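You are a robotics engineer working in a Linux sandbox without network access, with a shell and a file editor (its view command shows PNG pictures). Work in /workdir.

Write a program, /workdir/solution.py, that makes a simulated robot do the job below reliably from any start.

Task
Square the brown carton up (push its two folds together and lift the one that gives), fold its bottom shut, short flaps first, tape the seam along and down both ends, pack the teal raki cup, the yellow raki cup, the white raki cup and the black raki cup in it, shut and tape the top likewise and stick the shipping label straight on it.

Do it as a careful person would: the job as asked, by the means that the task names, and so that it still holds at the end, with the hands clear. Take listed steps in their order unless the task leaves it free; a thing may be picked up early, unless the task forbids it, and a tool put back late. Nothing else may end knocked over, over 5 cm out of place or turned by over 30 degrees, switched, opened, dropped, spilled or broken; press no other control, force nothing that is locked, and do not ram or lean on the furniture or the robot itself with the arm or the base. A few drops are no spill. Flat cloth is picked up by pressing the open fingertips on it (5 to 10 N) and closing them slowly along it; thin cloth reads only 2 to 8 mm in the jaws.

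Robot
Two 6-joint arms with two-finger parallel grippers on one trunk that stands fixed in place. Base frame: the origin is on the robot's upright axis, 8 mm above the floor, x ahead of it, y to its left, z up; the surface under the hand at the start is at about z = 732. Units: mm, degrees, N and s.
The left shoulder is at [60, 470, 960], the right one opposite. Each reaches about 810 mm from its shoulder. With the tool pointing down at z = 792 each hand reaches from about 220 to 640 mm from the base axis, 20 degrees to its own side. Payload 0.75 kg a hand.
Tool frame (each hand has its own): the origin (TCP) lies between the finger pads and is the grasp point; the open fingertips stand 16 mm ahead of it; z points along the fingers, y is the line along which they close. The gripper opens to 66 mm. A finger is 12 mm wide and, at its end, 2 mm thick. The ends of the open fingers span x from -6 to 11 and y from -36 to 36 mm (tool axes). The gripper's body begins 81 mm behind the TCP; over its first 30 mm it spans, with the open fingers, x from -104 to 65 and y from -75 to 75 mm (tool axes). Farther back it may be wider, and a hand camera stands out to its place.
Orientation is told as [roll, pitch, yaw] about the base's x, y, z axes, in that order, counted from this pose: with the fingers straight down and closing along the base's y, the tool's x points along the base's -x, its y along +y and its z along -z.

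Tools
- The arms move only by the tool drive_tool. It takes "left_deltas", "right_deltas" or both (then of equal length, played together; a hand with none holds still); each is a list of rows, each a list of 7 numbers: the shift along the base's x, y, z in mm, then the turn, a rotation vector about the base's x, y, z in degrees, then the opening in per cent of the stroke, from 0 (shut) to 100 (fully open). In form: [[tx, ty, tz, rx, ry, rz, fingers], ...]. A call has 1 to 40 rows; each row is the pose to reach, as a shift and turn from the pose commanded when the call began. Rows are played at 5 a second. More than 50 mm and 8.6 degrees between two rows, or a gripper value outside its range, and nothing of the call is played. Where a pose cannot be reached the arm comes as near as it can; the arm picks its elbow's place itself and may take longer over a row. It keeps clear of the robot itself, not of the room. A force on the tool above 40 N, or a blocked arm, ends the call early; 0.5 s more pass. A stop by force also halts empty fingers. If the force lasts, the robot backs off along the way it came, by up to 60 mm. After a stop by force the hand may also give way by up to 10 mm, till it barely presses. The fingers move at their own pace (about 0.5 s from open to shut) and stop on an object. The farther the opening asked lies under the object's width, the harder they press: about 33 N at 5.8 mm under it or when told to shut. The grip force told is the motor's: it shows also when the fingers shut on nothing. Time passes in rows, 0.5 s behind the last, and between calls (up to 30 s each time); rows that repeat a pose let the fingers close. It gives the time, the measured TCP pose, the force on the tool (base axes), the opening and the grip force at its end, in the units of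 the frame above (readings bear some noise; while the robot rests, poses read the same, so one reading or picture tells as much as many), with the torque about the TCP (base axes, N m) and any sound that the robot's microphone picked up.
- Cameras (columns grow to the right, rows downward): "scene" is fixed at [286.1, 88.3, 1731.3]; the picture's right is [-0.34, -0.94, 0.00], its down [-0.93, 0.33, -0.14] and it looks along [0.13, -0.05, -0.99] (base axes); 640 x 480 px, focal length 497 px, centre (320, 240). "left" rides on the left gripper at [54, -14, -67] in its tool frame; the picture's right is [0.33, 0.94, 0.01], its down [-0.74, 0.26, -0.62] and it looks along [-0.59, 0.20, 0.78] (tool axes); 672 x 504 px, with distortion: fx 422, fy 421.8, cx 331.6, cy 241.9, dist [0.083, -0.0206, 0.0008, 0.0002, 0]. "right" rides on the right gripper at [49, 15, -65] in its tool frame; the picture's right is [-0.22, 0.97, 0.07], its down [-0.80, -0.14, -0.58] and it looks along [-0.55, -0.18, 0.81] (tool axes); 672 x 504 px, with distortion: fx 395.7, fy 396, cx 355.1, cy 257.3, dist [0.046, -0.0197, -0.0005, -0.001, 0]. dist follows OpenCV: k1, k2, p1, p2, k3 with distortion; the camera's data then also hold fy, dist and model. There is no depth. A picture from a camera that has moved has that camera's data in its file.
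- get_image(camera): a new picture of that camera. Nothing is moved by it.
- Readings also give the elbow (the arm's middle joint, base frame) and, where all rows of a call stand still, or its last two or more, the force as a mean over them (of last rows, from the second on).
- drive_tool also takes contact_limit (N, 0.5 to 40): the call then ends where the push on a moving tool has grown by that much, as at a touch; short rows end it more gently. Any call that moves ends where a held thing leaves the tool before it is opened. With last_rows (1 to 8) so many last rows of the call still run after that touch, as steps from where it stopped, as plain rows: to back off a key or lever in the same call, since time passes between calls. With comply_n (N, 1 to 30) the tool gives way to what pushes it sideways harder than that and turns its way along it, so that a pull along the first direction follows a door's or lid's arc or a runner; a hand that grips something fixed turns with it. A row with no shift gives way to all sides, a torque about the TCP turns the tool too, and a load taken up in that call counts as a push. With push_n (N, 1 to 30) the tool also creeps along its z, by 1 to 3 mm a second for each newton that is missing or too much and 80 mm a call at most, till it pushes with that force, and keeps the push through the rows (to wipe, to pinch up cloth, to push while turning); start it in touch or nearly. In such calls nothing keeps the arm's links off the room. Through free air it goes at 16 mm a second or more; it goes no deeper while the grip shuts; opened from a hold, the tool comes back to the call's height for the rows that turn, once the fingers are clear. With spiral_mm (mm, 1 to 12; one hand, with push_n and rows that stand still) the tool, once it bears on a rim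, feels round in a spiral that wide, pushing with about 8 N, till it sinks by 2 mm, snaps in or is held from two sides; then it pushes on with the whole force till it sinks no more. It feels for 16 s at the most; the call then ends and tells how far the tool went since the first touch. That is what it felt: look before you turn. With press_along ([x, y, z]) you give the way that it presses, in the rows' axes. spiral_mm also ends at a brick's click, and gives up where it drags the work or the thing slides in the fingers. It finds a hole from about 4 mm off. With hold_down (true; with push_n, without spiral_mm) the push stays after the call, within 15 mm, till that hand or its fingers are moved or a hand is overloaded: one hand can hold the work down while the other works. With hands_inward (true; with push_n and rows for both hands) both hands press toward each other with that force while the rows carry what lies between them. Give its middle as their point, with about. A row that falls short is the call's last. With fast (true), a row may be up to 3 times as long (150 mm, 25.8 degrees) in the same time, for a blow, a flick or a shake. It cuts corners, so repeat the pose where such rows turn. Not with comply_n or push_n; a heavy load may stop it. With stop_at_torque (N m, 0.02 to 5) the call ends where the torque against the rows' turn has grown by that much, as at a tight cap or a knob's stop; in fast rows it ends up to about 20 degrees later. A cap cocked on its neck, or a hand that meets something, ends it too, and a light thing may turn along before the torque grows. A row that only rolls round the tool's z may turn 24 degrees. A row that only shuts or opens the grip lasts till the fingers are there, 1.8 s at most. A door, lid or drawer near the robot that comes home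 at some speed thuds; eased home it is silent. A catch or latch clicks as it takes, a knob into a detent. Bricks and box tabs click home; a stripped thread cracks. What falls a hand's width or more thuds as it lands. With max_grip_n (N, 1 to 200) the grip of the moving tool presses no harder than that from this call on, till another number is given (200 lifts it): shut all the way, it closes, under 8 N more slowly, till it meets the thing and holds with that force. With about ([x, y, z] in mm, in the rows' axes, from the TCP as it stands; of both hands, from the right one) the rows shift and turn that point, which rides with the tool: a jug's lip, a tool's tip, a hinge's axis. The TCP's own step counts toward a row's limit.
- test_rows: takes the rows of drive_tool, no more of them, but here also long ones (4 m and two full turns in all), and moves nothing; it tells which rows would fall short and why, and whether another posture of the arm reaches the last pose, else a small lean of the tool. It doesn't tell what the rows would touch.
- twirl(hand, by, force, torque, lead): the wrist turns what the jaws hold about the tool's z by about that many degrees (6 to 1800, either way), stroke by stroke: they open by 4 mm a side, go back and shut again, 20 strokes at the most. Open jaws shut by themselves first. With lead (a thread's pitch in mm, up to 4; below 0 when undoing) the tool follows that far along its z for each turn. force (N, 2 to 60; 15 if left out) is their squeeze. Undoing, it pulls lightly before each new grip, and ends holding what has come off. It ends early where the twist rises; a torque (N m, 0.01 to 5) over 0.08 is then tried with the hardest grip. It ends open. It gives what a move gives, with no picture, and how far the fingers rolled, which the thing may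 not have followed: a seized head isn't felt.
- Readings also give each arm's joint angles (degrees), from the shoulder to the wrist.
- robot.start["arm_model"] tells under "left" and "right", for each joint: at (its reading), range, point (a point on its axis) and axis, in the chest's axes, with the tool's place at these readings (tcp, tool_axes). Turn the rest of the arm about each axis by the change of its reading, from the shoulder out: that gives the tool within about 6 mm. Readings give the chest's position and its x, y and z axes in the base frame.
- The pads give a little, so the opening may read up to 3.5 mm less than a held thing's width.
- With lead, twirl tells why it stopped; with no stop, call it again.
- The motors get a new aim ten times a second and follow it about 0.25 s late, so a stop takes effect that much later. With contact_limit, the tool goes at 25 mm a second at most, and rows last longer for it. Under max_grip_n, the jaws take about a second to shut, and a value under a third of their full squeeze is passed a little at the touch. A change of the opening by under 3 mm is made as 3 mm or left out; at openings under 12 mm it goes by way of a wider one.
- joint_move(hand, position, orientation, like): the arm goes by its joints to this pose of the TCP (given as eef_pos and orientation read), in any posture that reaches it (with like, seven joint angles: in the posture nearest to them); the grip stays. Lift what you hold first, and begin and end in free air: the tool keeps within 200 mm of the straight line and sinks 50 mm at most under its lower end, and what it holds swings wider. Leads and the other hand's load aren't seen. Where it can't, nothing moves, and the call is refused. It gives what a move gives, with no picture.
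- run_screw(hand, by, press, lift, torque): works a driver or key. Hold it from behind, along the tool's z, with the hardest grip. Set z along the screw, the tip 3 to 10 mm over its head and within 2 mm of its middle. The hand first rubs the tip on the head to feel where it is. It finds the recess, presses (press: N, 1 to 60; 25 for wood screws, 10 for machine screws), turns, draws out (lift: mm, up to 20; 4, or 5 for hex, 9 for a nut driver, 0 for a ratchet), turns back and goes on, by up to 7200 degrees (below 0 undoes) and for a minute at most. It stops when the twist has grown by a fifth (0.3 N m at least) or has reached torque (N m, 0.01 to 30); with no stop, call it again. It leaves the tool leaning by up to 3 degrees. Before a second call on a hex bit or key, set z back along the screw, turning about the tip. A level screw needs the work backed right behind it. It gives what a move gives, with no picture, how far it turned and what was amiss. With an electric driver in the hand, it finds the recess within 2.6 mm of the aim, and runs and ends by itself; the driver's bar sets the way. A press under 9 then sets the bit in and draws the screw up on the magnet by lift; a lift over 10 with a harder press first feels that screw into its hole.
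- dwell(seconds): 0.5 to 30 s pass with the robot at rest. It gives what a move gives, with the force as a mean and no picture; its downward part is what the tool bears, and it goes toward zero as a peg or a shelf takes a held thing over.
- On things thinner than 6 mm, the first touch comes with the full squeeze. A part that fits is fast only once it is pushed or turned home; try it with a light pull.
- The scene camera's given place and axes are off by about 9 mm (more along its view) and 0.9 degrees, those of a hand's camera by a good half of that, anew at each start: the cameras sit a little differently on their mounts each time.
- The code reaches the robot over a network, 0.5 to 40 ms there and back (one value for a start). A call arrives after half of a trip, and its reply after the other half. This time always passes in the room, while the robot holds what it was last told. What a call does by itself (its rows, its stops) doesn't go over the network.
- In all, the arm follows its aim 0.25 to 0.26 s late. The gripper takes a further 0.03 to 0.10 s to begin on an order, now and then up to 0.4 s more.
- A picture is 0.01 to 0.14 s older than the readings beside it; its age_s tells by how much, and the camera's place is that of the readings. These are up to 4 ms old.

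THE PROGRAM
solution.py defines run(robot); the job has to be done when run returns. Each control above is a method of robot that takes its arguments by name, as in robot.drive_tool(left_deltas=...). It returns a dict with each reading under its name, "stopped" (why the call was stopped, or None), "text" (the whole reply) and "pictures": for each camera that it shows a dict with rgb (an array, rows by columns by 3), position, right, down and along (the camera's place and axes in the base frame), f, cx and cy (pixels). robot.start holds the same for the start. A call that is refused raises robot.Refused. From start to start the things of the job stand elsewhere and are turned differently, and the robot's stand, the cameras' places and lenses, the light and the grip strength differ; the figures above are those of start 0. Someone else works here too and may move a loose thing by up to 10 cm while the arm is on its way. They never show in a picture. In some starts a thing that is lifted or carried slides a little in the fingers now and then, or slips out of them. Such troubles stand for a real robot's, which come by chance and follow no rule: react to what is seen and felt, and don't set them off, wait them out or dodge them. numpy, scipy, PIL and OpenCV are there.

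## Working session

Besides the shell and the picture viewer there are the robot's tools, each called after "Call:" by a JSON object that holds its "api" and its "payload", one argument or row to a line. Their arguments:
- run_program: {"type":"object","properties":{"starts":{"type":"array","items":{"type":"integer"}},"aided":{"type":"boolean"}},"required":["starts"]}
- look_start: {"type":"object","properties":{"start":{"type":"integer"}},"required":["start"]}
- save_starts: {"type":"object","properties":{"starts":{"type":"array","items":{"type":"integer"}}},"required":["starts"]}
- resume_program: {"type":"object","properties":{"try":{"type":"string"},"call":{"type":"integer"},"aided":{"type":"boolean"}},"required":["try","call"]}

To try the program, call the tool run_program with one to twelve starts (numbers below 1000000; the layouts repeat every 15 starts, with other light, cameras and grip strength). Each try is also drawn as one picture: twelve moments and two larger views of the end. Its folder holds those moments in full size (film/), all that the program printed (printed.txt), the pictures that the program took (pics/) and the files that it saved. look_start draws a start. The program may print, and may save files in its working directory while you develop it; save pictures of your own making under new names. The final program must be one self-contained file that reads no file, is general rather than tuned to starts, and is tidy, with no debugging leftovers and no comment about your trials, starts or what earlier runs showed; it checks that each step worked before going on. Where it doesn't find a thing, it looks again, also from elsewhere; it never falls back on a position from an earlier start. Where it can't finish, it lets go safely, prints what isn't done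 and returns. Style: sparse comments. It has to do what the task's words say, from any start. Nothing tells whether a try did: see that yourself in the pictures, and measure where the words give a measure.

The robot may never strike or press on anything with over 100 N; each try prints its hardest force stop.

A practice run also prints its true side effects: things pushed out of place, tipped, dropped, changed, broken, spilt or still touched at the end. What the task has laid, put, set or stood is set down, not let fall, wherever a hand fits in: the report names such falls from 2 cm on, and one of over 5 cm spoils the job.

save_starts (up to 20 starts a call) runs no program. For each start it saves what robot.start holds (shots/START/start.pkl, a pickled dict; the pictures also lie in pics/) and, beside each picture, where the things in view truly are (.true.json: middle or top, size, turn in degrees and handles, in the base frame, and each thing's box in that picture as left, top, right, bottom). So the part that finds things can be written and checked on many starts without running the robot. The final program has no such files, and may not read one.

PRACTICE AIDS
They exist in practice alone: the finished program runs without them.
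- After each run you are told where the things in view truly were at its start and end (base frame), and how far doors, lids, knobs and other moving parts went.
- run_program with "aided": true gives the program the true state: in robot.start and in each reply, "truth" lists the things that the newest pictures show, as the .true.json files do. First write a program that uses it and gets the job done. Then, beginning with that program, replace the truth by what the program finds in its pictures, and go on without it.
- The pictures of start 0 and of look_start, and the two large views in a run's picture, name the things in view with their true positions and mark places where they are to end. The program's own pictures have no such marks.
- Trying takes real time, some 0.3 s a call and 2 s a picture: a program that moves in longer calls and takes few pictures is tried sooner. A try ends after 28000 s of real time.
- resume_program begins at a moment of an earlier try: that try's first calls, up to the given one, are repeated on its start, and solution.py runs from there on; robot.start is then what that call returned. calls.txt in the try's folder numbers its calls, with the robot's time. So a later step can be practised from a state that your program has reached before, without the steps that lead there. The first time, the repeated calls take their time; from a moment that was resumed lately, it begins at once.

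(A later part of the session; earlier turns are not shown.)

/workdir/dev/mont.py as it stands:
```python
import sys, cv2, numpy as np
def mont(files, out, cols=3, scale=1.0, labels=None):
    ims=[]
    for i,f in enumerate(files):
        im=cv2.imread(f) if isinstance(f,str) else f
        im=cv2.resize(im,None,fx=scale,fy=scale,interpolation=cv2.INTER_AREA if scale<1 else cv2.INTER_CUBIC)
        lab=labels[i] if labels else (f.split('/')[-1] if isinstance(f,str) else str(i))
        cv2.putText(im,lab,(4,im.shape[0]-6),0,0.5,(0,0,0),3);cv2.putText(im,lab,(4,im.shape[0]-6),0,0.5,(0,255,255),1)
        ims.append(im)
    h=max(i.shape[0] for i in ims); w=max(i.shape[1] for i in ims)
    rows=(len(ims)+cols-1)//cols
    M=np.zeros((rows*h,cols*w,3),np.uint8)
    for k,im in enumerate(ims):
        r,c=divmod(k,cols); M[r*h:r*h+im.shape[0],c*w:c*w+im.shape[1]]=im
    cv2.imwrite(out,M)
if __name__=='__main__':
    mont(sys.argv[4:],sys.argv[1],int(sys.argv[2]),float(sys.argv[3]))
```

View /workdir/view/a.png

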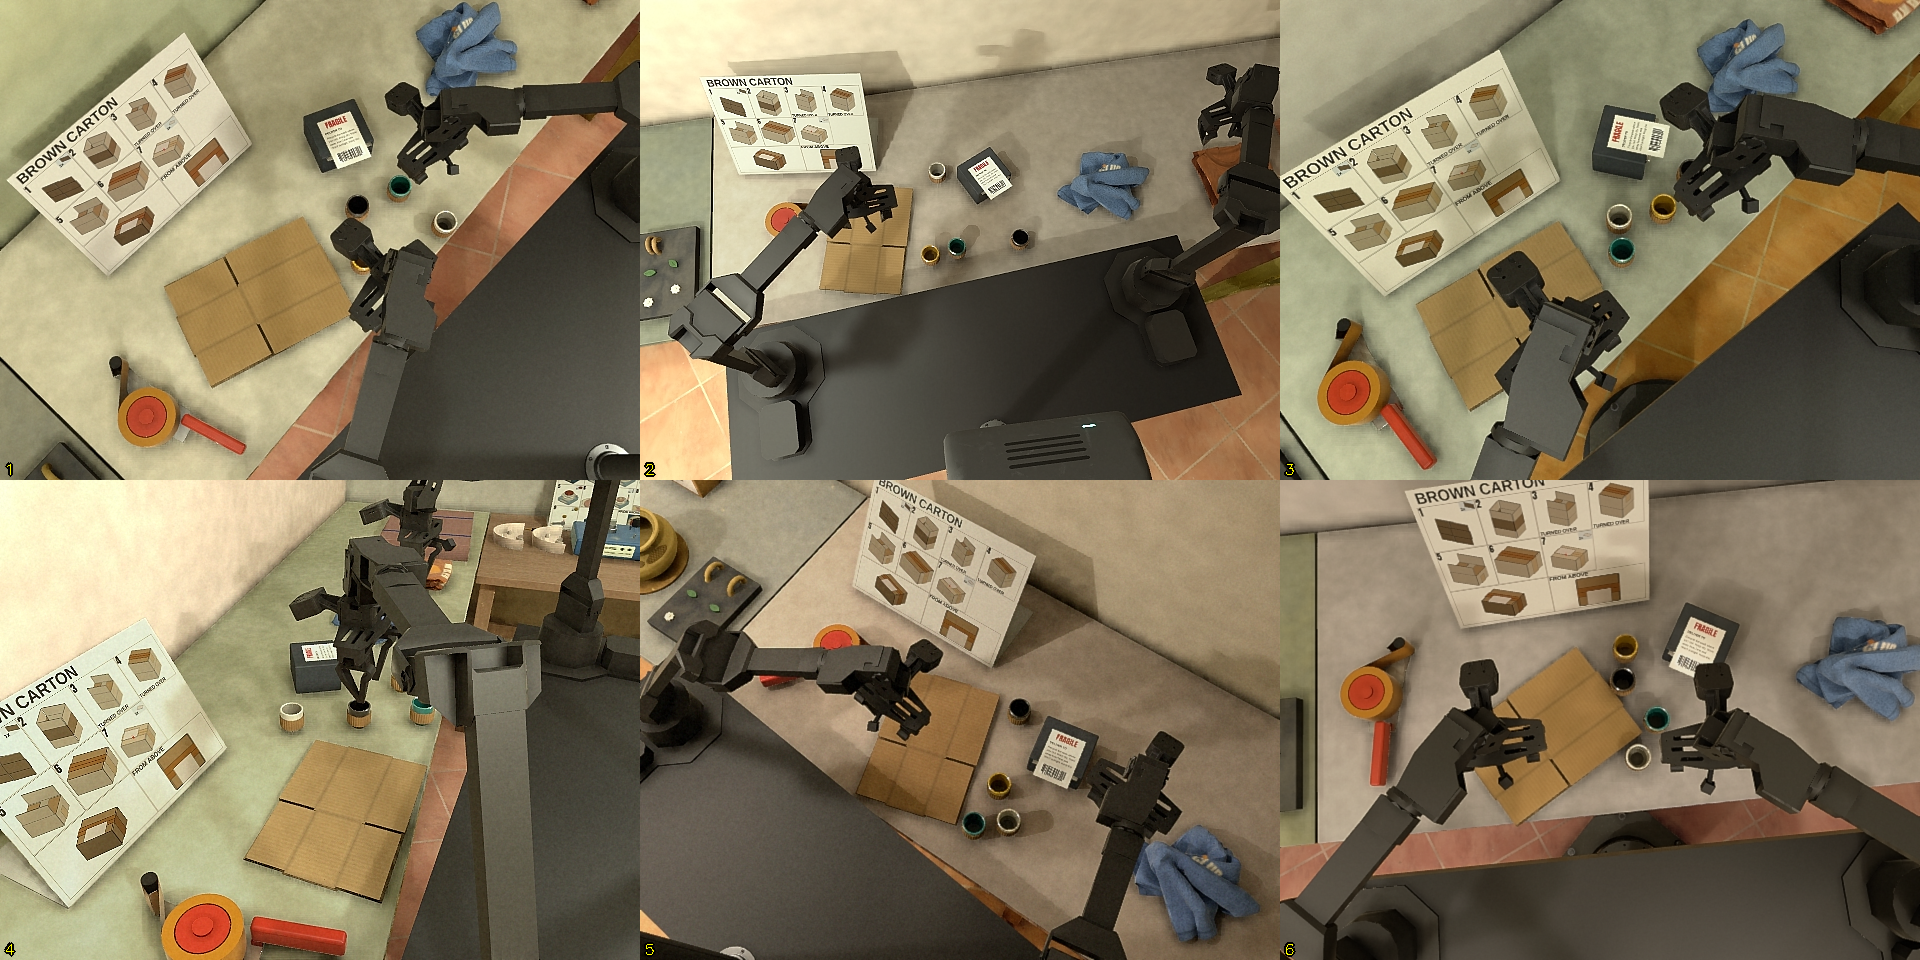

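View /workdir/view/b.png

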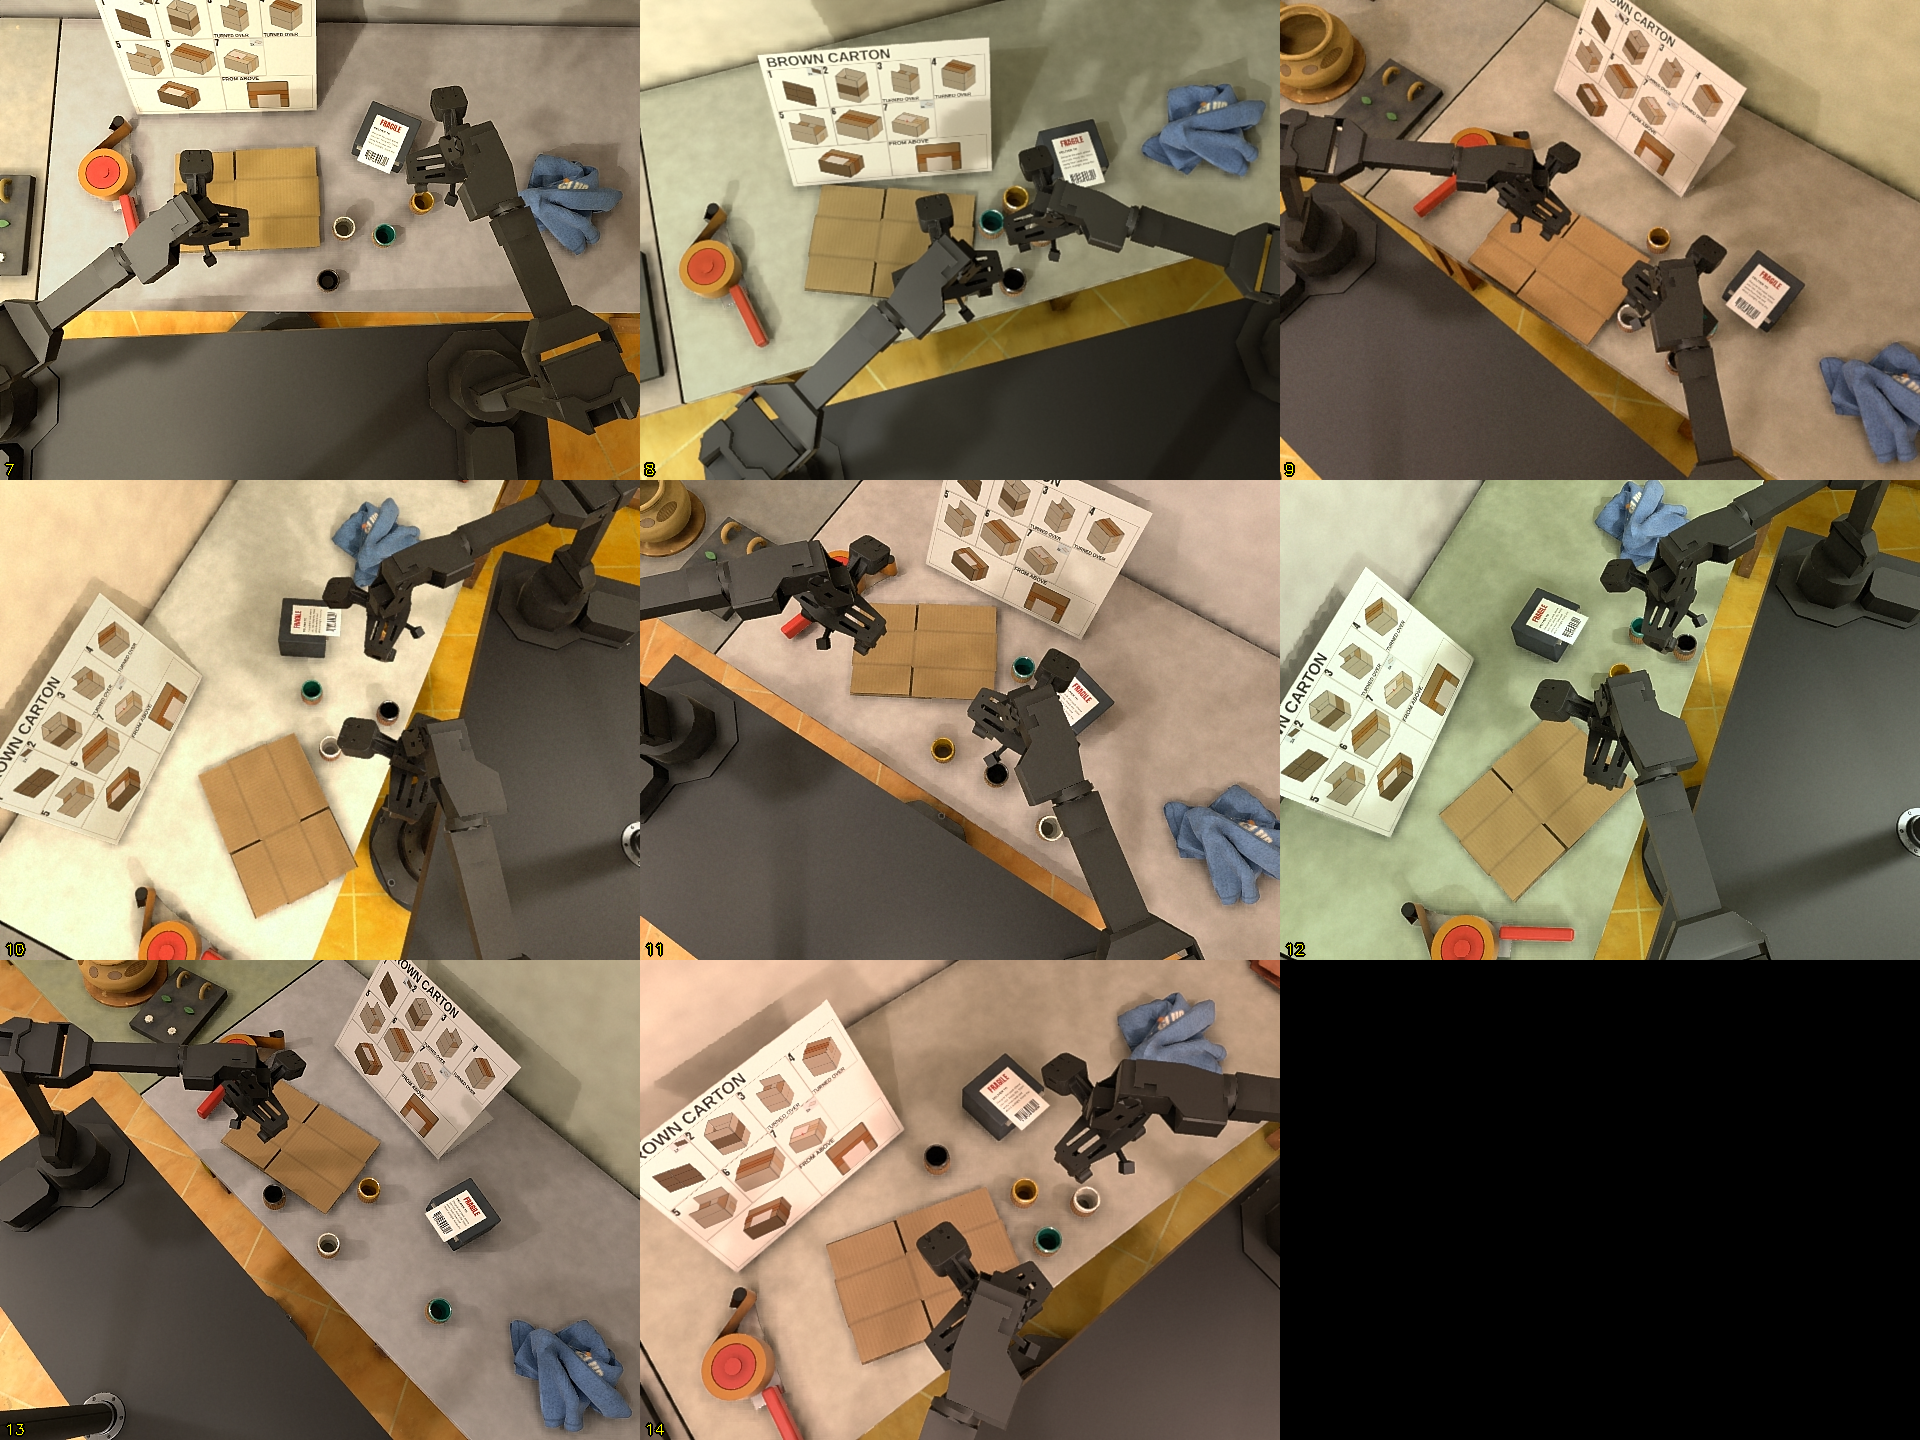

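```bash
cd /workdir; cat > dev/base0.py <<'E'
import numpy as np, cv2, time, os, sys, json, pickle
from scipy.spatial.transform import Rotation as Rot
R0=np.diag([-1.,1.,-1.])
def rpy2R(o): return Rot.from_euler('xyz',o,degrees=True).as_matrix()@R0
def R2rpy(R): return Rot.from_matrix(R@R0.T).as_euler('xyz',degrees=True)
class B:
    def __init__(s,robot):
        s.r=robot; s.last=robot.start
        s.cmd={h:(np.array(s.last[h+'_eef_pos'],float),rpy2R(s.last[h+'_orientation'])) for h in('left','right')}
        s.g={h:s.last[h+'_width']/66*100 for h in('left','right')}
    def go(s,h,p,R,g=None,step=40,astep=8,**kw):
        p=np.array(p,float)
        if g is None:g=s.g[h]
        p0,Ra=s.cmd[h]; rv=Rot.from_matrix(R@Ra.T).as_rotvec(degrees=True)
        n=int(max(1,np.ceil(np.linalg.norm(p-p0)/step),np.ceil(np.linalg.norm(rv)/astep)))
        rows=[[*((p-p0)*k/n),*(rv*k/n),g] for k in range(1,n+1)]
        rows=[[float(x) for x in r] for r in rows]
        s.last=s.r.drive_tool(**{h+'_deltas':rows},**kw); s.cmd[h]=(p,R); s.g[h]=g
        print('CMD',h,p,R2rpy(R).round(1)); print(s.last['text'])
        return s.last
E
cat dev/base0.py > solution.py; cat >> solution.py <<'E'
def run(robot):
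    print(os.getcwd(), os.listdir('.'))
    b=B(robot)
    print(robot.start.get('truth'))
    r=b.go('right',[330,-330,900],rpy2R([0,0,40]))
    print(r.keys(), r['pictures'].keys())
    r=robot.get_image(camera='right'); print(r.keys(), r['text'])
    b.go('left',[480,530,900],rpy2R([0,20,0]))
    robot.get_image(camera='left')
    b.go('left',[500,530,840],rpy2R([0,30,0]))
    robot.get_image(camera='left')
    b.go('left',[420,450,800],rpy2R([0,-10,60]))
    robot.get_image(camera='left')
    b.go('left',[560,430,790],rpy2R([0,-10,90]))
    robot.get_image(camera='left')
    b.go('left',[560,430,900],rpy2R([0,-10,90]))
    b.go('left',[600,200,950],rpy2R([0,-10,0]))
    robot.get_image(camera='left')
    r=robot.get_image(camera='scene')
    print(r.get('truth'))
E
```

```text
(no output)
```

Call:
{"api": "run_program", "payload": {
  "starts": [0],
  "aided": true
}}

```text
start 0: the program ran to its end; ended at 14 s after 14 calls; force stops 0; side effects: none; picture: runs/003_start0/film.png
truly, at the start (base frame, mm): teal raki cup middle [612.0, 187.0, 757.0], turned 126.0 degrees; brown carton inside top [422.0, 334.0, 805.0], turned -112.0 degrees; yellow raki cup middle [536.0, -60.0, 757.0], turned 58.0 degrees; white raki cup middle [313.0, -170.0, 757.0], turned 67.0 degrees; black raki cup middle [346.0, 64.0, 757.0], turned 167.0 degrees; shipping label middle [425.0, -184.0, 807.0], turned -102.0 degrees; brown carton back wall middle [406.0, 189.0, 742.0], turned to 178.0 degrees (shut 90.0, open 0.0); brown carton back bottom flap middle [331.0, 220.0, 742.0], turned to 0.0 degrees (shut 90.0, open 0.0); brown carton left wall middle [469.0, 342.0, 740.0], turned to 2.0 degrees (shut 90.0, open 0.0); brown carton right wall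 middle [397.0, 166.0, 736.0], turned to 2.0 degrees (shut 90.0, open 0.0); brown carton back top flap middle [482.0, 158.0, 742.0], turned to 0.0 degrees (shut 90.0, open 0.0); brown carton front bottom flap middle [384.0, 349.0, 734.0], turned to 0.0 degrees (shut 90.0, open 0.0); brown carton left bottom flap middle [397.0, 371.0, 740.0], turned to 0.0 degrees (shut 90.0, open 0.0); brown carton right bottom flap middle [325.0, 195.0, 736.0], turned to -0.0 degrees (shut 90.0, open 0.0); brown carton front top flap middle [534.0, 288.0, 734.0], turned to 0.0 degrees (shut 90.0, open 0.0); brown carton left top flap middle [540.0, 313.0, 740.0], turned to 0.0 degrees (shut 90.0, open 0.0)
truly, at the end (base frame, mm): teal raki cup middle [612.0, 187.0, 757.0], turned 126.0 degrees; brown carton inside top [422.0, 334.0, 805.0], turned -112.0 degrees; yellow raki cup middle [536.0, -60.0, 757.0], turned 58.0 degrees; white raki cup middle [313.0, -170.0, 757.0], turned 67.0 degrees; black raki cup middle [346.0, 64.0, 757.0], turned 167.0 degrees; shipping label middle [425.0, -184.0, 807.0], turned -102.0 degrees; label feeder middle [451.0, -189.0, 769.0], turned -102.0 degrees; brown carton back top flap middle [482.0, 158.0, 742.0], turned to 0.0 degrees (shut 90.0, open 0.0); leaflet middle [810.0, 148.0, 865.0], turned -90.0 degrees; brown carton front top flap middle [534.0, 288.0, 734.0], turned to 0.0 degrees (shut 90.0, open 0.0); brown carton left top flap middle [540.0, 313.0, 740.0], turned to 0.0 degrees (shut 90.0, open 0.0); blue t-shirt middle [509.0, -494.0, 758.0], its own corners (two of the hem, then the upper outer ends) [[454.0, -517.0, 737.0], [479.0, -470.0, 734.0], [519.0, -527.0, 733.0], [506.0, -348.0, 739.0]], the middle of its top edge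 [548.0, -455.0, 734.0], 20% lying open; brown carton back wall middle [406.0, 189.0, 742.0], turned to 178.0 degrees (shut 90.0, open 0.0); brown carton left wall middle [469.0, 342.0, 740.0], turned to 2.0 degrees (shut 90.0, open 0.0); brown carton back bottom flap middle [331.0, 220.0, 742.0], turned to 0.0 degrees (shut 90.0, open 0.0); brown carton left bottom flap middle [397.0, 371.0, 740.0], turned to 0.0 degrees (shut 90.0, open 0.0)
truly, parts that move: brown carton back wall turns from 90 (shut) to 0 (open) degrees: 178 at the start, 178 to 178 on the way, 178 at the end; brown carton back bottom flap turns from 90 (shut) to 0 (open) degrees: 0 at the start, 0 to 0 on the way, 0 at the end; brown carton left wall turns from 90 (shut) to 0 (open) degrees: 2 at the start, 2 to 2 on the way, 2 at the end; brown carton right wall turns from 90 (shut) to 0 (open) degrees: 2 at the start, 2 to 2 on the way, 2 at the end; brown carton back top flap turns from 90 (shut) to 0 (open) degrees: 0 at the start, 0 to 0 on the way, 0 at the end; brown carton front bottom flap turns from 90 (shut) to 0 (open) degrees: 0 at the start, 0 to 0 on the way, 0 at the end; brown carton left bottom flap turns from 90 (shut) to 0 (open) degrees: 0 at the start, 0 to 0 on the way, 0 at the end; brown carton right bottom flap turns from 90 (shut) to 0 (open) degrees: -0 at the start, -0 to -0 on the way, -0 at the end
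 46.0, 50.0], 'yaw': 67.0, 'tilt': 0, 'foot_top_z': [732.0, 782.0]}, {'name': 'black raki cup', 'centre': [346.0, 64.0, 757.0], 'size': [48.0, 46.0, 50.0], 'yaw': 167.0, 'tilt': 0, 'foot_top_z': [732.0, 782.0]}, {'name': 'shipping label', 'centre': [425.0, -184.0, 807.0], 'size': [76.0, 114.0, 0.0], 'yaw': -102.0, 'tilt': 0, 'foot_top_z': [806.0, 808.0]}, {'name': 'label feeder', 'centre': [451.0, -189.0, 769.0], 'size': [120.0, 118.0, 75.0], 'yaw': -102.0, 'tilt': 0, 'foot_top_z': [732.0, 807.0]}, {'name': 'brown carton back top flap', 'centre': [482.0, 158.0, 742.0], 'handles': [[507.0, 148.0, 742.0]], 'moves': 'turns', 'axis': [0.38, 0.93, 0.0], 'pivot': [449.0, 172.0, 742.0], 'now': 0.0, 'shut_open': [90.0, 0.0]}, {'name': 'leaflet', 'centre': [810.0, 148.0, 865.0], 'size': [420.0, 193.0, 265.0], 'yaw': -90.0, 'tilt': 0, 'foot_top_z': [732.0, 997.0]}, {'name': 'brown carton front top flap', 'centre': [534.0, 288.0, 734.0], 'handles': [[560.0, 278.0, 734.0]], 'moves': 'turns', 'axis': [-0.38, -0.93, 0.0], 'pivot': [501.0, 301.0, 734.0], 'now': 0.0, 'shut_open': [90.0, 0.0]}, {'name': 'brown carton left top flap', 'centre': [540.0, 313.0, 740.0], 'handles': [[566.0, 302.0, 740.0]], 'moves': 'turns', 'axis': [0.38, 0.93, -0.03], 'pivot': [507.0, 326.0, 740.0], 'now': 0.0, 'shut_open': [90.0, 0.0]}, {'name': 'blue t-shirt', 'centre': [509.0, -494.0, 758.0], 'corners': [[386.0, -529.0, 738.0], [518.0, -627.0, 761.0], [623.0, -457.0, 735.0], [494.0, -345.0, 740.0]], 'top_z': 812.0, 'own_corners': [[454.0, -517.0, 737.0], [479.0, -470.0, 734.0], [519.0, -527.0, 733.0], [506.0, -348.0, 739.0]], 'lies_open': 0.2, 'neck': [548.0, -455.0, 734.0]}, {'name': 'brown carton back wall', 'centre': [406.0, 189.0, 742.0], 'moves': 'turns', 'axis': [-0.93, 0.38, 0.0], 'pivot': [371.0, 101.0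, 740.0], 'now': 178.0, 'shut_open': [90.0, 0.0]}, {'name': 'brown carton left wall', 'centre': [469.0, 342.0, 740.0], 'moves': 'turns', 'axis': [-0.93, 0.38, 0.0], 'pivot': [442.0, 277.0, 741.0], 'now': 2.0, 'shut_open': [90.0, 0.0]}, {'name': 'brown carton back bottom flap', 'centre': [331.0, 220.0, 742.0], 'handles': [[294.0, 202.0, 742.0]], 'moves': 'turns', 'axis': [-0.38, -0.93, 0.0], 'pivot': [364.0, 206.0, 742.0], 'now': 0.0, 'shut_open': [90.0, 0.0]}, {'name': 'brown carton left bottom flap', 'centre': [397.0, 371.0, 740.0], 'handles': [[363.0, 361.0, 741.0]], 'moves': 'turns', 'axis': [-0.38, -0.93, 0.03], 'pivot': [430.0, 358.0, 740.0], 'now': 0.0, 'shut_open': [90.0, 0.0]}]
```

```bash
cd /workdir; ls -R runs/003_start0; cat runs/003_start0/calls.txt | cut -c1-200; cut -c1-300 runs/003_start0/printed.txt | grep -v chest | head -120
```

```text
runs/003_start0:
calls.txt
film
film.png
pics
printed.txt
solution.py

runs/003_start0/film:
00_0s.png
01_0s.png
02_6s.png
03_6s.png
04_6s.png
05_11s.png
06_11s.png
07_14s.png
08_14s.png
09_14s.png
10_14s.png
11_14s.png

runs/003_start0/pics:
000_left.json
000_left.png
000_right.json
000_right.png
000_scene.json
000_scene.png
002_right.json
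002_right.png
004_left.json
004_left.png
007_left.json
007_left.png
009_left.json
009_left.png
011_left.json
011_left.png
015_left.json
015_left.png
016_scene.json
016_scene.png
1 2.4 s drive_tool
2 2.4 s get_image
3 4.6 s drive_tool
4 4.6 s get_image
5 5.6 s drive_tool
6 5.6 s get_image
7 8.0 s drive_tool
8 8.0 s get_image
9 9.4 s drive_tool
10 9.4 s get_image
11 10.6 s drive_tool
12 13.6 s drive_tool
13 13.6 s get_image
14 13.6 s get_image
/workdir/runs/003_start0 ['.link', 'solution.py', 'printed.txt', 'pics']
[{'name': 'teal raki cup', 'centre': [612.0, 187.0, 757.0], 'size': [48.0, 46.0, 50.0], 'yaw': 126.0, 'tilt': 0, 'foot_top_z': [732.0, 782.0]}, {'name': 'brown carton inside', 'top': [422.0, 334.0, 805.0], 'size': [178.0, 128.0], 'yaw': -112.0}, {'name': 'yellow raki cup', 'centre': [536.0, -60.0, 7
CMD right [ 330. -330.  900.] [ 0.  0. 40.]
clock: 2.4
left_eef_pos: [422.1, 262.4, 985.0]
left_orientation: [0.5, 1.1, -0.1]
left_ft_force: [0.7, -0.3, 0.3]
left_moment: [-0.06, -0.08, 0.01]
left_width: 66.0
left_gripper_force: 0.1
left_joint angles: [29.8, 13.2, 0.0, 87.1, 0.1, 80.9, 29.7]
left_elbow: [170.1, 407.0, 1238.1]
right_eef_pos: [324.3, -327.7, 907.2]
right_orientation: [1.6, 0.9, 39.9]
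right_ft_force: [2.0, 1.9, -0.7]
right_moment: [-0.01, -0.01, -0.02]
right_width: 66.0
right_gripper_force: 0.1
right_joint angles: [27.4, -2.2, 0.0, 123.4, 1.6, 60.1, -13.4]
right_elbow: [103.0, -448.0, 1262.0]
right joints allow a turn about the tool's z of: [190.0, -160.0]
dict_keys(['stopped', 'text', 'clock', 'left_eef_pos', 'left_orientation', 'left_ft_force', 'left_moment', 'left_width', 'left_gripper_force', 'left_joint angles', 'left_elbow', 'right_eef_pos', 'right_orientation', 'right_ft_force', 'right_moment', 'right_width', 'right_gripper_force', 'right_joint
dict_keys(['stopped', 'text', 'taken', 'truth', 'pictures']) taken
CMD left [480. 530. 900.] [ 0. 20.  0.]
clock: 4.6
left_eef_pos: [473.3, 527.5, 901.6]
left_orientation: [-0.9, 19.9, 0.4]
left_ft_force: [-3.4, -0.3, -0.6]
left_moment: [-0.03, 0.02, 0.02]
left_width: 66.0
left_gripper_force: 0.1
left_joint angles: [-7.2, 30.2, 0.0, 79.2, -1.5, 90.5, -6.5]
left_elbow: [261.0, 494.9, 1189.1]
right_eef_pos: [324.2, -327.6, 907.0]
right_orientation: [1.7, 0.8, 40.0]
right_ft_force: [2.3, 1.3, 0.4]
right_moment: [-0.02, 0.03, -0.01]
right_width: 66.0
right_gripper_force: 0.1
right_joint angles: [27.4, -2.2, 0.0, 123.4, 1.7, 60.0, -13.5]
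right_elbow: [103.0, -448.0, 1262.0]
left joints allow a turn about the tool's z of: [160.0, -180.0]
CMD left [500. 530. 840.] [ 0. 30.  0.]
clock: 5.6
left_eef_pos: [493.2, 529.8, 841.5]
left_orientation: [-1.1, 29.9, 0.0]
left_ft_force: [-4.5, -0.6, -0.1]
left_moment: [-0.07, -0.01, -0.03]
left_width: 66.0
left_gripper_force: 0.1
left_joint angles: [-6.8, 46.2, 0.0, 65.4, -2.4, 98.3, -6.3]
left_elbow: [315.9, 500.1, 1125.2]
right_eef_pos: [324.2, -327.6, 907.0]
right_orientation: [1.7, 0.8, 40.0]
right_ft_force: [1.8, 1.1, -1.0]
right_moment: [-0.04, 0.05, -0.04]
right_width: 66.0
right_gripper_force: 0.0
right_joint angles: [27.4, -2.2, 0.0, 123.4, 1.7, 60.0, -13.5]
right_elbow: [102.0, -448.1, 1262.0]
left joints allow a turn about the tool's z of: [160.0, -180.0]
CMD left [420. 450. 800.] [  0. -10.  60.]
clock: 8.0
left_eef_pos: [417.4, 451.7, 800.2]
left_orientation: [1.0, -10.2, 59.7]
left_ft_force: [2.7, -0.3, -1.6]
left_moment: [-0.01, 0.0, -0.01]
left_width: 66.0
left_gripper_force: 0.1
left_joint angles: [8.4, 18.6, 0.0, 121.0, -15.9, 38.5, 80.5]
left_elbow: [211.0, 448.0, 1225.1]
right_eef_pos: [324.2, -327.6, 907.0]
right_orientation: [1.7, 0.8, 40.0]
right_ft_force: [1.9, 1.8, -0.2]
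right_moment: [0.01, 0.02, -0.03]
right_width: 66.0
right_gripper_force: 0.0
right_joint angles: [27.4, -2.2, 0.0, 123.4, 1.7, 60.0, -13.5]
right_elbow: [102.0, -448.1, 1262.0]
left joints allow a turn about the tool's z of: [250.0, -90.0]
CMD left [560. 430. 790.] [  0. -10.  90.]
clock: 9.4
left_eef_pos: [553.5, 432.6, 794.6]
left_orientation: [0.3, -11.5, 89.2]
left_ft_force: [-3.9, 1.1, 7.5]
left_moment: [0.01, 0.27, -0.08]
left_width: 66.0
left_gripper_force: 0.2
left_joint angles: [8.9, 41.5, 0.0, 79.6, -12.9, 61.5, 104.4]
left_elbow: [300.0, 431.8, 1145.1]
right_eef_pos: [324.2, -327.6, 907.0]
right_orientation: [1.7, 0.8, 40.0]
right_ft_force: [1.7, 1.9, -0.3]
right_moment: [-0.02, 0.04, -0.02]
right_width: 66.0
right_gripper_force: 0.0
right_joint angles: [27.4, -2.2, 0.0, 123.4, 1.7, 60.0, -13.5]
right_elbow: [102.0, -448.1, 1262.0]
left joints allow a turn about the tool's z of: [280.0, -70.0]
CMD left [560. 430. 900.] [  0. -10.  90.]
clock: 10.6
left_eef_pos: [555.0, 431.7, 886.8]
left_orientation: [2.2, -11.5, 89.9]
left_ft_force: [-0.2, 1.1, -0.1]
left_moment: [-0.01, -0.01, 0.04]
left_width: 66.0
left_gripper_force: 0.0
left_joint angles: [8.8, 35.3, 0.0, 71.7, -11.3, 77.2, 101.8]
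left_elbow: [279.0, 435.9, 1170.0]
right_eef_pos: [324.2, -327.6, 907.0]
right_orientation: [1.7, 0.8, 40.0]
right_ft_force: [1.8, 1.1, -0.5]
right_moment: [-0.02, 0.01, 0.03]
right_width: 66.0
right_gripper_force: 0.0
right_joint angles: [27.4, -2.2, 0.0, 123.4, 1.7, 60.0, -13.5]
right_elbow: [102.0, -448.1, 1262.0]
left joints allow a turn about the tool's z of: [270.0, -70.0]
CMD left [600. 200. 950.] [  0. -10.   0.]
clock: 13.6
```

View /workdir/runs/003_start0/film.png

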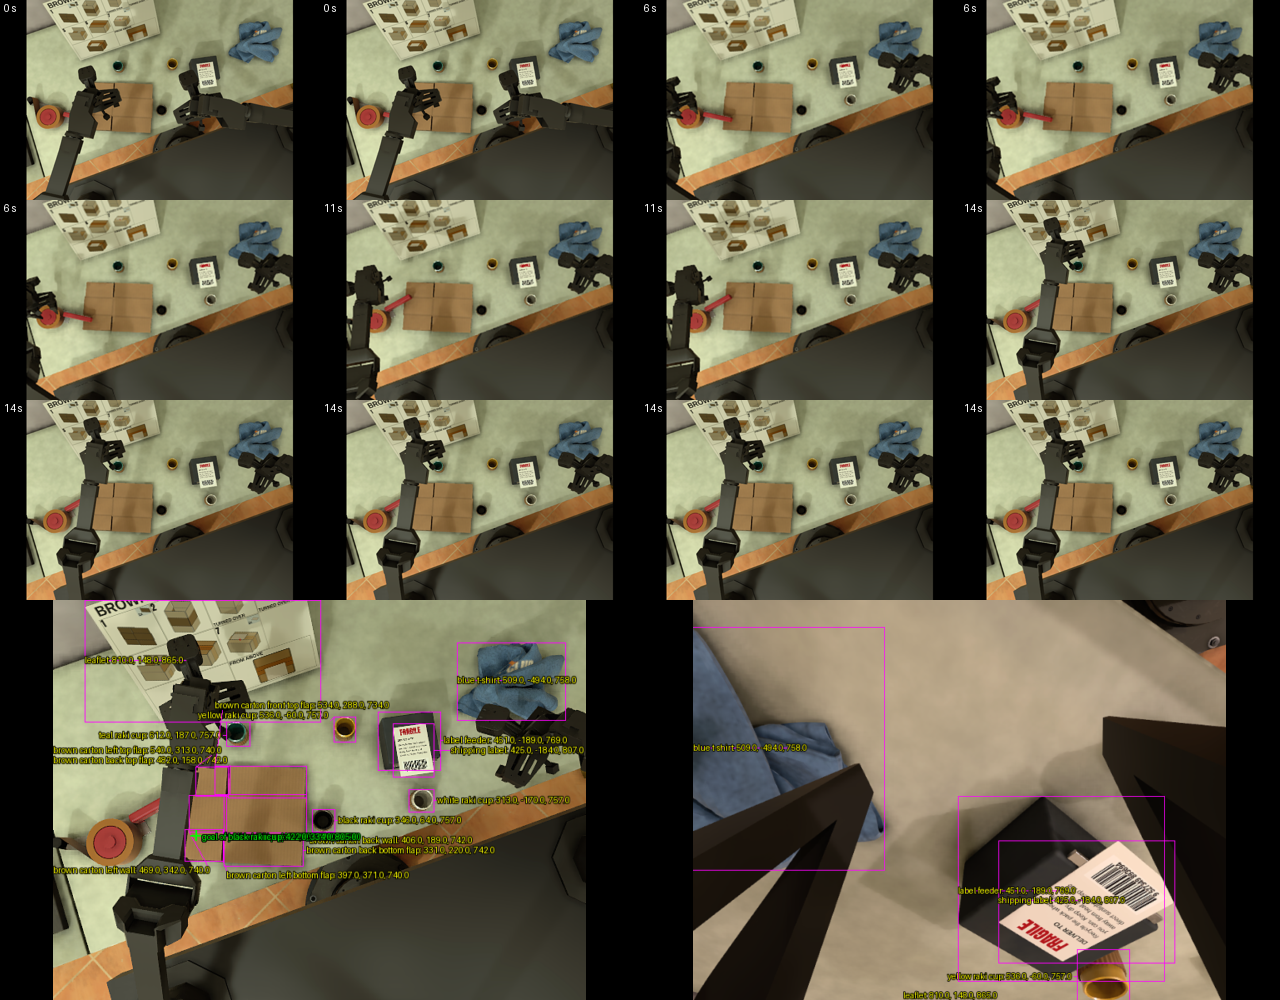

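```bash
cd /workdir; python3 dev/mont.py view/a.png 3 1.0 runs/003_start0/pics/{004,007,009,011,015}_left.png runs/003_start0/pics/016_scene.png; grep -o "{'name': '[^']*'" -h runs/003_start0/printed.txt | sort | uniq -c; grep -h '"name"' -o shots/*/pics/*.true.json | wc -l; python3 -c "
import json,glob,collections
C=collections.defaultdict(list)
for f in sorted(glob.glob('shots/*/pics/*.true.json')):
    for t in json.load(open(f))['things']: C[t['name']].append((f.split('/')[1],t))
for k,v in C.items(): print(k,len(v))
for k in C:
    if 'tape' in k or 'leaf' in k or 'gun' in k:
        for v in C[k]: print(v)
"
```

```text
      2 {'name': 'black raki cup'
      1 {'name': 'blue t-shirt'
      2 {'name': 'brown carton back bottom flap'
      2 {'name': 'brown carton back top flap'
      2 {'name': 'brown carton back wall'
      1 {'name': 'brown carton front bottom flap'
      2 {'name': 'brown carton front top flap'
      2 {'name': 'brown carton inside'
      2 {'name': 'brown carton left bottom flap'
      2 {'name': 'brown carton left top flap'
      2 {'name': 'brown carton left wall'
      1 {'name': 'brown carton right bottom flap'
      1 {'name': 'brown carton right wall'
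      1 {'name': 'label feeder'
      1 {'name': 'leaflet'
      2 {'name': 'shipping label'
      2 {'name': 'teal raki cup'
      2 {'name': 'white raki cup'
      2 {'name': 'yellow raki cup'
720
teal raki cup 45
brown carton inside 45
yellow raki cup 45
white raki cup 45
black raki cup 45
shipping label 45
brown carton back wall 45
brown carton back bottom flap 45
brown carton left wall 45
brown carton right wall 27
brown carton back top flap 33
brown carton front bottom flap 45
brown carton left bottom flap 45
brown carton right bottom flap 24
brown carton front top flap 33
brown carton left top flap 27
label feeder 30
brown carton right top flap 15
brown carton 21
blue t-shirt 9
folded orange t-shirt 6
```

View /workdir/view/a.png

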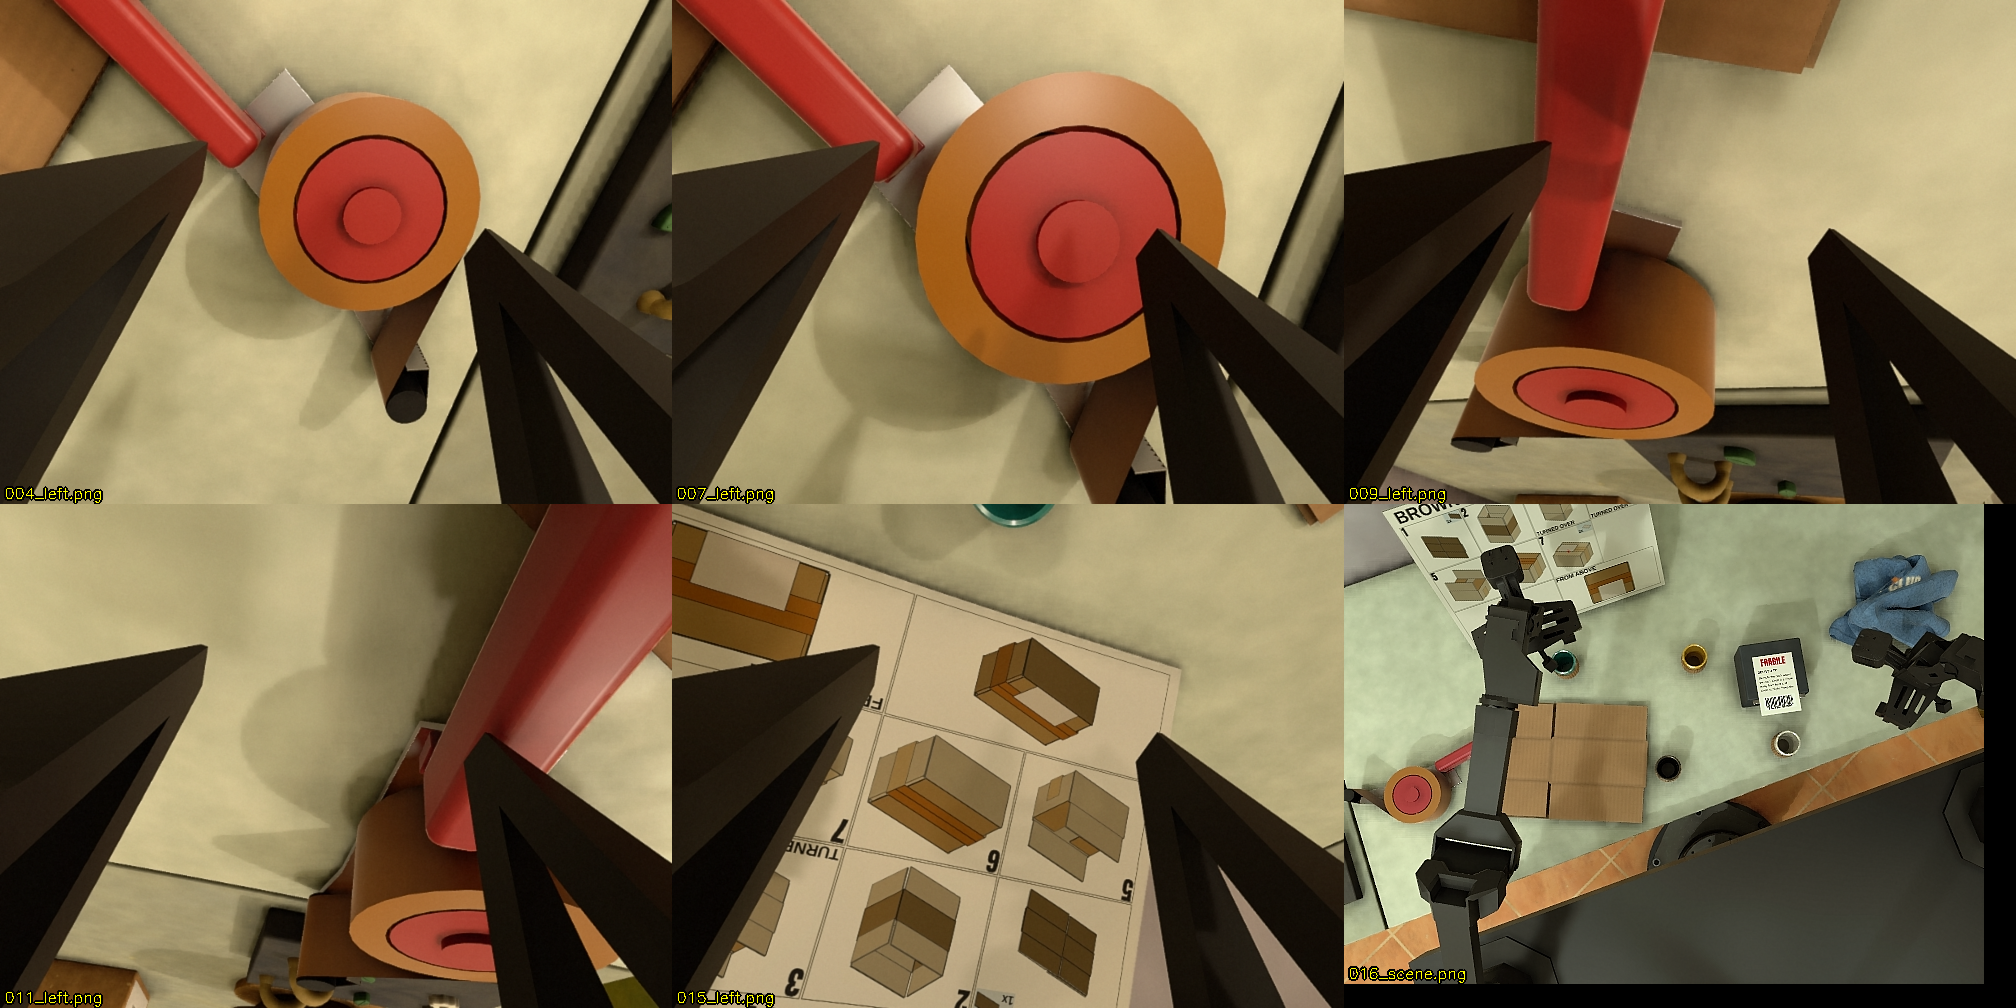

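```bash
cd /workdir; cat > dev/cam.py <<'E'
import json, numpy as np, cv2
def load(png):
    d=json.load(open(png[:-4]+'.json')); d={k:(np.array(v,float) if isinstance(v,list) else v) for k,v in d.items()}
    d['rgb']=cv2.imread(png)[:,:,::-1].copy(); return d
def KD(c):
    return np.array([[c['f'],0,c['cx']],[0,c.get('fy',c['f']),c['cy']],[0,0,1.]]), np.array(c.get('dist',np.zeros(5)),float)
def axes(c): return np.array([c['right'],c['down'],c['along']],float)
def proj(c,P):
    P=np.asarray(P,float); q=(P.reshape(-1,3)-c['position'])@axes(c).T
    K,D=KD(c); x=q[:,0]/q[:,2]; y=q[:,1]/q[:,2]; r2=np.minimum(x*x+y*y,2.0)
    k=1+D[0]*r2+D[1]*r2*r2
    xd=x*k+2*D[2]*x*y+D[3]*(r2+2*x*x); yd=y*k+D[2]*(r2+2*y*y)+2*D[3]*x*y
    return np.stack([K[0,0]*xd+K[0,2],K[1,1]*yd+K[1,2]],-1).reshape(P.shape[:-1]+(2,))
def ray(c,uv):
    K,D=KD(c); n=cv2.undistortPoints(np.array(uv,float).reshape(-1,1,2),K,D).reshape(-1,2)
    d=np.c_[n,np.ones(len(n))]@axes(c); return d/np.linalg.norm(d,axis=1,keepdims=True)
def onz(c,uv,z):
    d=ray(c,uv); return c['position']+d*((z-c['position'][2])/d[:,2:3])
def tri(obs):
    A=np.zeros((3,3));b=np.zeros(3)
    for c,uv in obs:
        d=ray(c,uv)[0]; M=np.eye(3)-np.outer(d,d); A+=M; b+=M@c['position']
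    return np.linalg.solve(A,b)
def ortho(c,z,x=(150,950),y=(-750,850),res=2.):
    X,Y=np.meshgrid(np.arange(x[1],x[0],-res),np.arange(y[1],y[0],-res),indexing='ij')
    uv=proj(c,np.stack([X,Y,np.full_like(X,z)],-1)).astype(np.float32)
    return cv2.remap(c['rgb'],uv[...,0],uv[...,1],cv2.INTER_CUBIC)
E
python3 - <<'E'
import sys; sys.path.insert(0,'dev')
from cam import *; from mont import mont
import pickle
ims=[]
for s in range(15):
    c=load(f'shots/{s}/pics/000_scene.png'); T=json.load(open(f'shots/{s}/pics/000_scene.true.json'))['things']
    z=[t for t in T if 'teal' in t['name']][0]['foot_top_z'][0]
    d=pickle.load(open(f'shots/{s}/start.pkl','rb'))
    print(s,z,c['position'],c['along'],c['f'],d['left_eef_pos'],d['right_eef_pos'],d['arm_model']['left']['point'][1],d['arm_model']['right']['point'][1],d['chest position'])
    o=ortho(c,z,res=2.5)[:,:,::-1].copy()
    for x in range(200,950,100): cv2.line(o,(0,int((950-x)/2.5)),(8,int((950-x)/2.5)),(255,255,255),1); cv2.putText(o,str(x),(8,int((950-x)/2.5)+4),0,.35,(255,255,255))
    for y in range(-700,850,100): cv2.line(o,(int((850-y)/2.5),0),(int((850-y)/2.5),8),(255,255,255),1); cv2.putText(o,str(y),(int((850-y)/2.5)-10,18),0,.35,(255,255,255))
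    ims.append(o)
mont(ims,'view/a.png',3)
E
```

```text
0 732.0 [ 286.1   88.3 1731.3] [ 0.1272 -0.0455 -0.9908] 496.7 [422.0, 262.8, 985.0] [285.9, -31.9, 1035.6] [60.0, 470.0, 0.0] [60.0, -470.0, 0.0] [0.1, 0.0, 960.0]
1 734.0 [ 179.6  342.4 2052.1] [ 0.2224 -0.2232 -0.9491] 659.4 [265.2, 117.8, 1066.0] [386.9, -153.0, 978.2] [60.0, 470.0, 0.0] [60.0, -470.0, 0.0] [0.2, 0.0, 960.0]
2 734.0 [ -76.2   50.7 1956.6] [ 0.3215 -0.0726 -0.9441] 445.1 [305.0, 180.3, 1062.4] [354.5, -681.5, 1025.8] [60.0, 470.0, 0.0] [60.0, -470.0, 0.0] [0.0, -0.0, 959.9]
3 740.0 [ 215.1   79.7 1718.7] [ 0.2689 -0.2074 -0.9406] 507.7 [282.1, 65.6, 1077.6] [347.2, -232.7, 1069.1] [60.0, 470.0, 0.0] [60.0, -470.0, 0.0] [-0.1, -0.1, 960.0]
4 732.0 [ 129.5  719.3 1444. ] [ 0.3245 -0.7352 -0.5952] 538.8 [346.9, 61.0, 994.5] [353.3, -223.7, 1053.3] [60.0, 470.0, 0.0] [60.0, -470.0, 0.0] [0.0, -0.0, 960.1]
5 738.0 [  -4.2 -370.3 2110.3] [ 0.318   0.2585 -0.9122] 659.4 [288.2, 20.3, 1055.9] [411.6, -383.0, 1032.6] [60.0, 470.0, 0.0] [60.0, -470.0, 0.0] [-0.1, 0.1, 959.9]
6 747.0 [ 290.8   35.4 1725.7] [ 0.1689 -0.0167 -0.9855] 468.4 [369.4, 194.0, 1000.9] [334.4, -111.2, 994.1] [60.0, 470.0, 0.0] [60.0, -470.0, 0.0] [-0.1, -0.1, 959.9]
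7 750.0 [ 227.6 -132.2 1818.4] [ 0.1397 -0.0042 -0.9902] 472.8 [351.3, 35.2, 1001.6] [430.3, -369.8, 1028.5] [60.0, 470.0, 0.0] [60.0, -470.0, 0.0] [0.0, 0.0, 960.0]
8 746.0 [  37.9  162.7 2060.4] [ 0.2884 -0.0729 -0.9547] 659.4 [261.8, 124.5, 1081.0] [343.9, -70.8, 990.5] [60.0, 470.0, 0.0] [60.0, -470.0, 0.0] [-0.1, -0.1, 959.8]
9 734.0 [  21.7 -305.1 2077.7] [ 0.3045  0.2573 -0.9171] 657.5 [331.7, 122.3, 983.7] [307.3, -175.3, 1057.6] [60.0, 470.0, 0.0] [60.0, -470.0, 0.0] [0.1, 0.0, 960.0]
10 734.0 [ 355.6  278.7 1762.3] [ 0.1052 -0.31   -0.9449] 465.6 [277.2, 83.2, 1053.3] [377.9, -175.2, 993.1] [60.0, 470.0, 0.0] [60.0, -470.0, 0.0] [-0.1, 0.0, 960.0]
11 745.0 [ 166.7  -97.2 1704.3] [ 0.2434  0.1509 -0.9581] 441.8 [352.8, 224.6, 1028.4] [337.4, -103.1, 1039.3] [60.0, 470.0, 0.0] [60.0, -470.0, 0.0] [-0.2, 0.0, 959.9]
12 734.0 [ 251.9  352.3 1759.1] [ 0.1408 -0.3528 -0.925 ] 509.8 [328.1, 131.8, 1050.1] [327.6, -129.7, 989.0] [60.0, 470.0, 0.0] [60.0, -470.0, 0.0] [0.1, 0.1, 959.8]
13 744.0 [ 144.3 -233.  1889.4] [ 0.2368  0.2542 -0.9377] 513.9 [369.0, 196.5, 1007.3] [355.4, -680.9, 1041.4] [60.0, 470.0, 0.0] [60.0, -470.0, 0.0] [-0.1, 0.0, 960.1]
14 743.0 [ 243.6  125.5 1752.2] [ 0.2425 -0.1975 -0.9498] 548.7 [279.7, 73.9, 1052.6] [364.2, -204.8, 1018.1] [60.0, 470.0, 0.0] [60.0, -470.0, 0.0] [0.0, 0.1, 959.9]
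```

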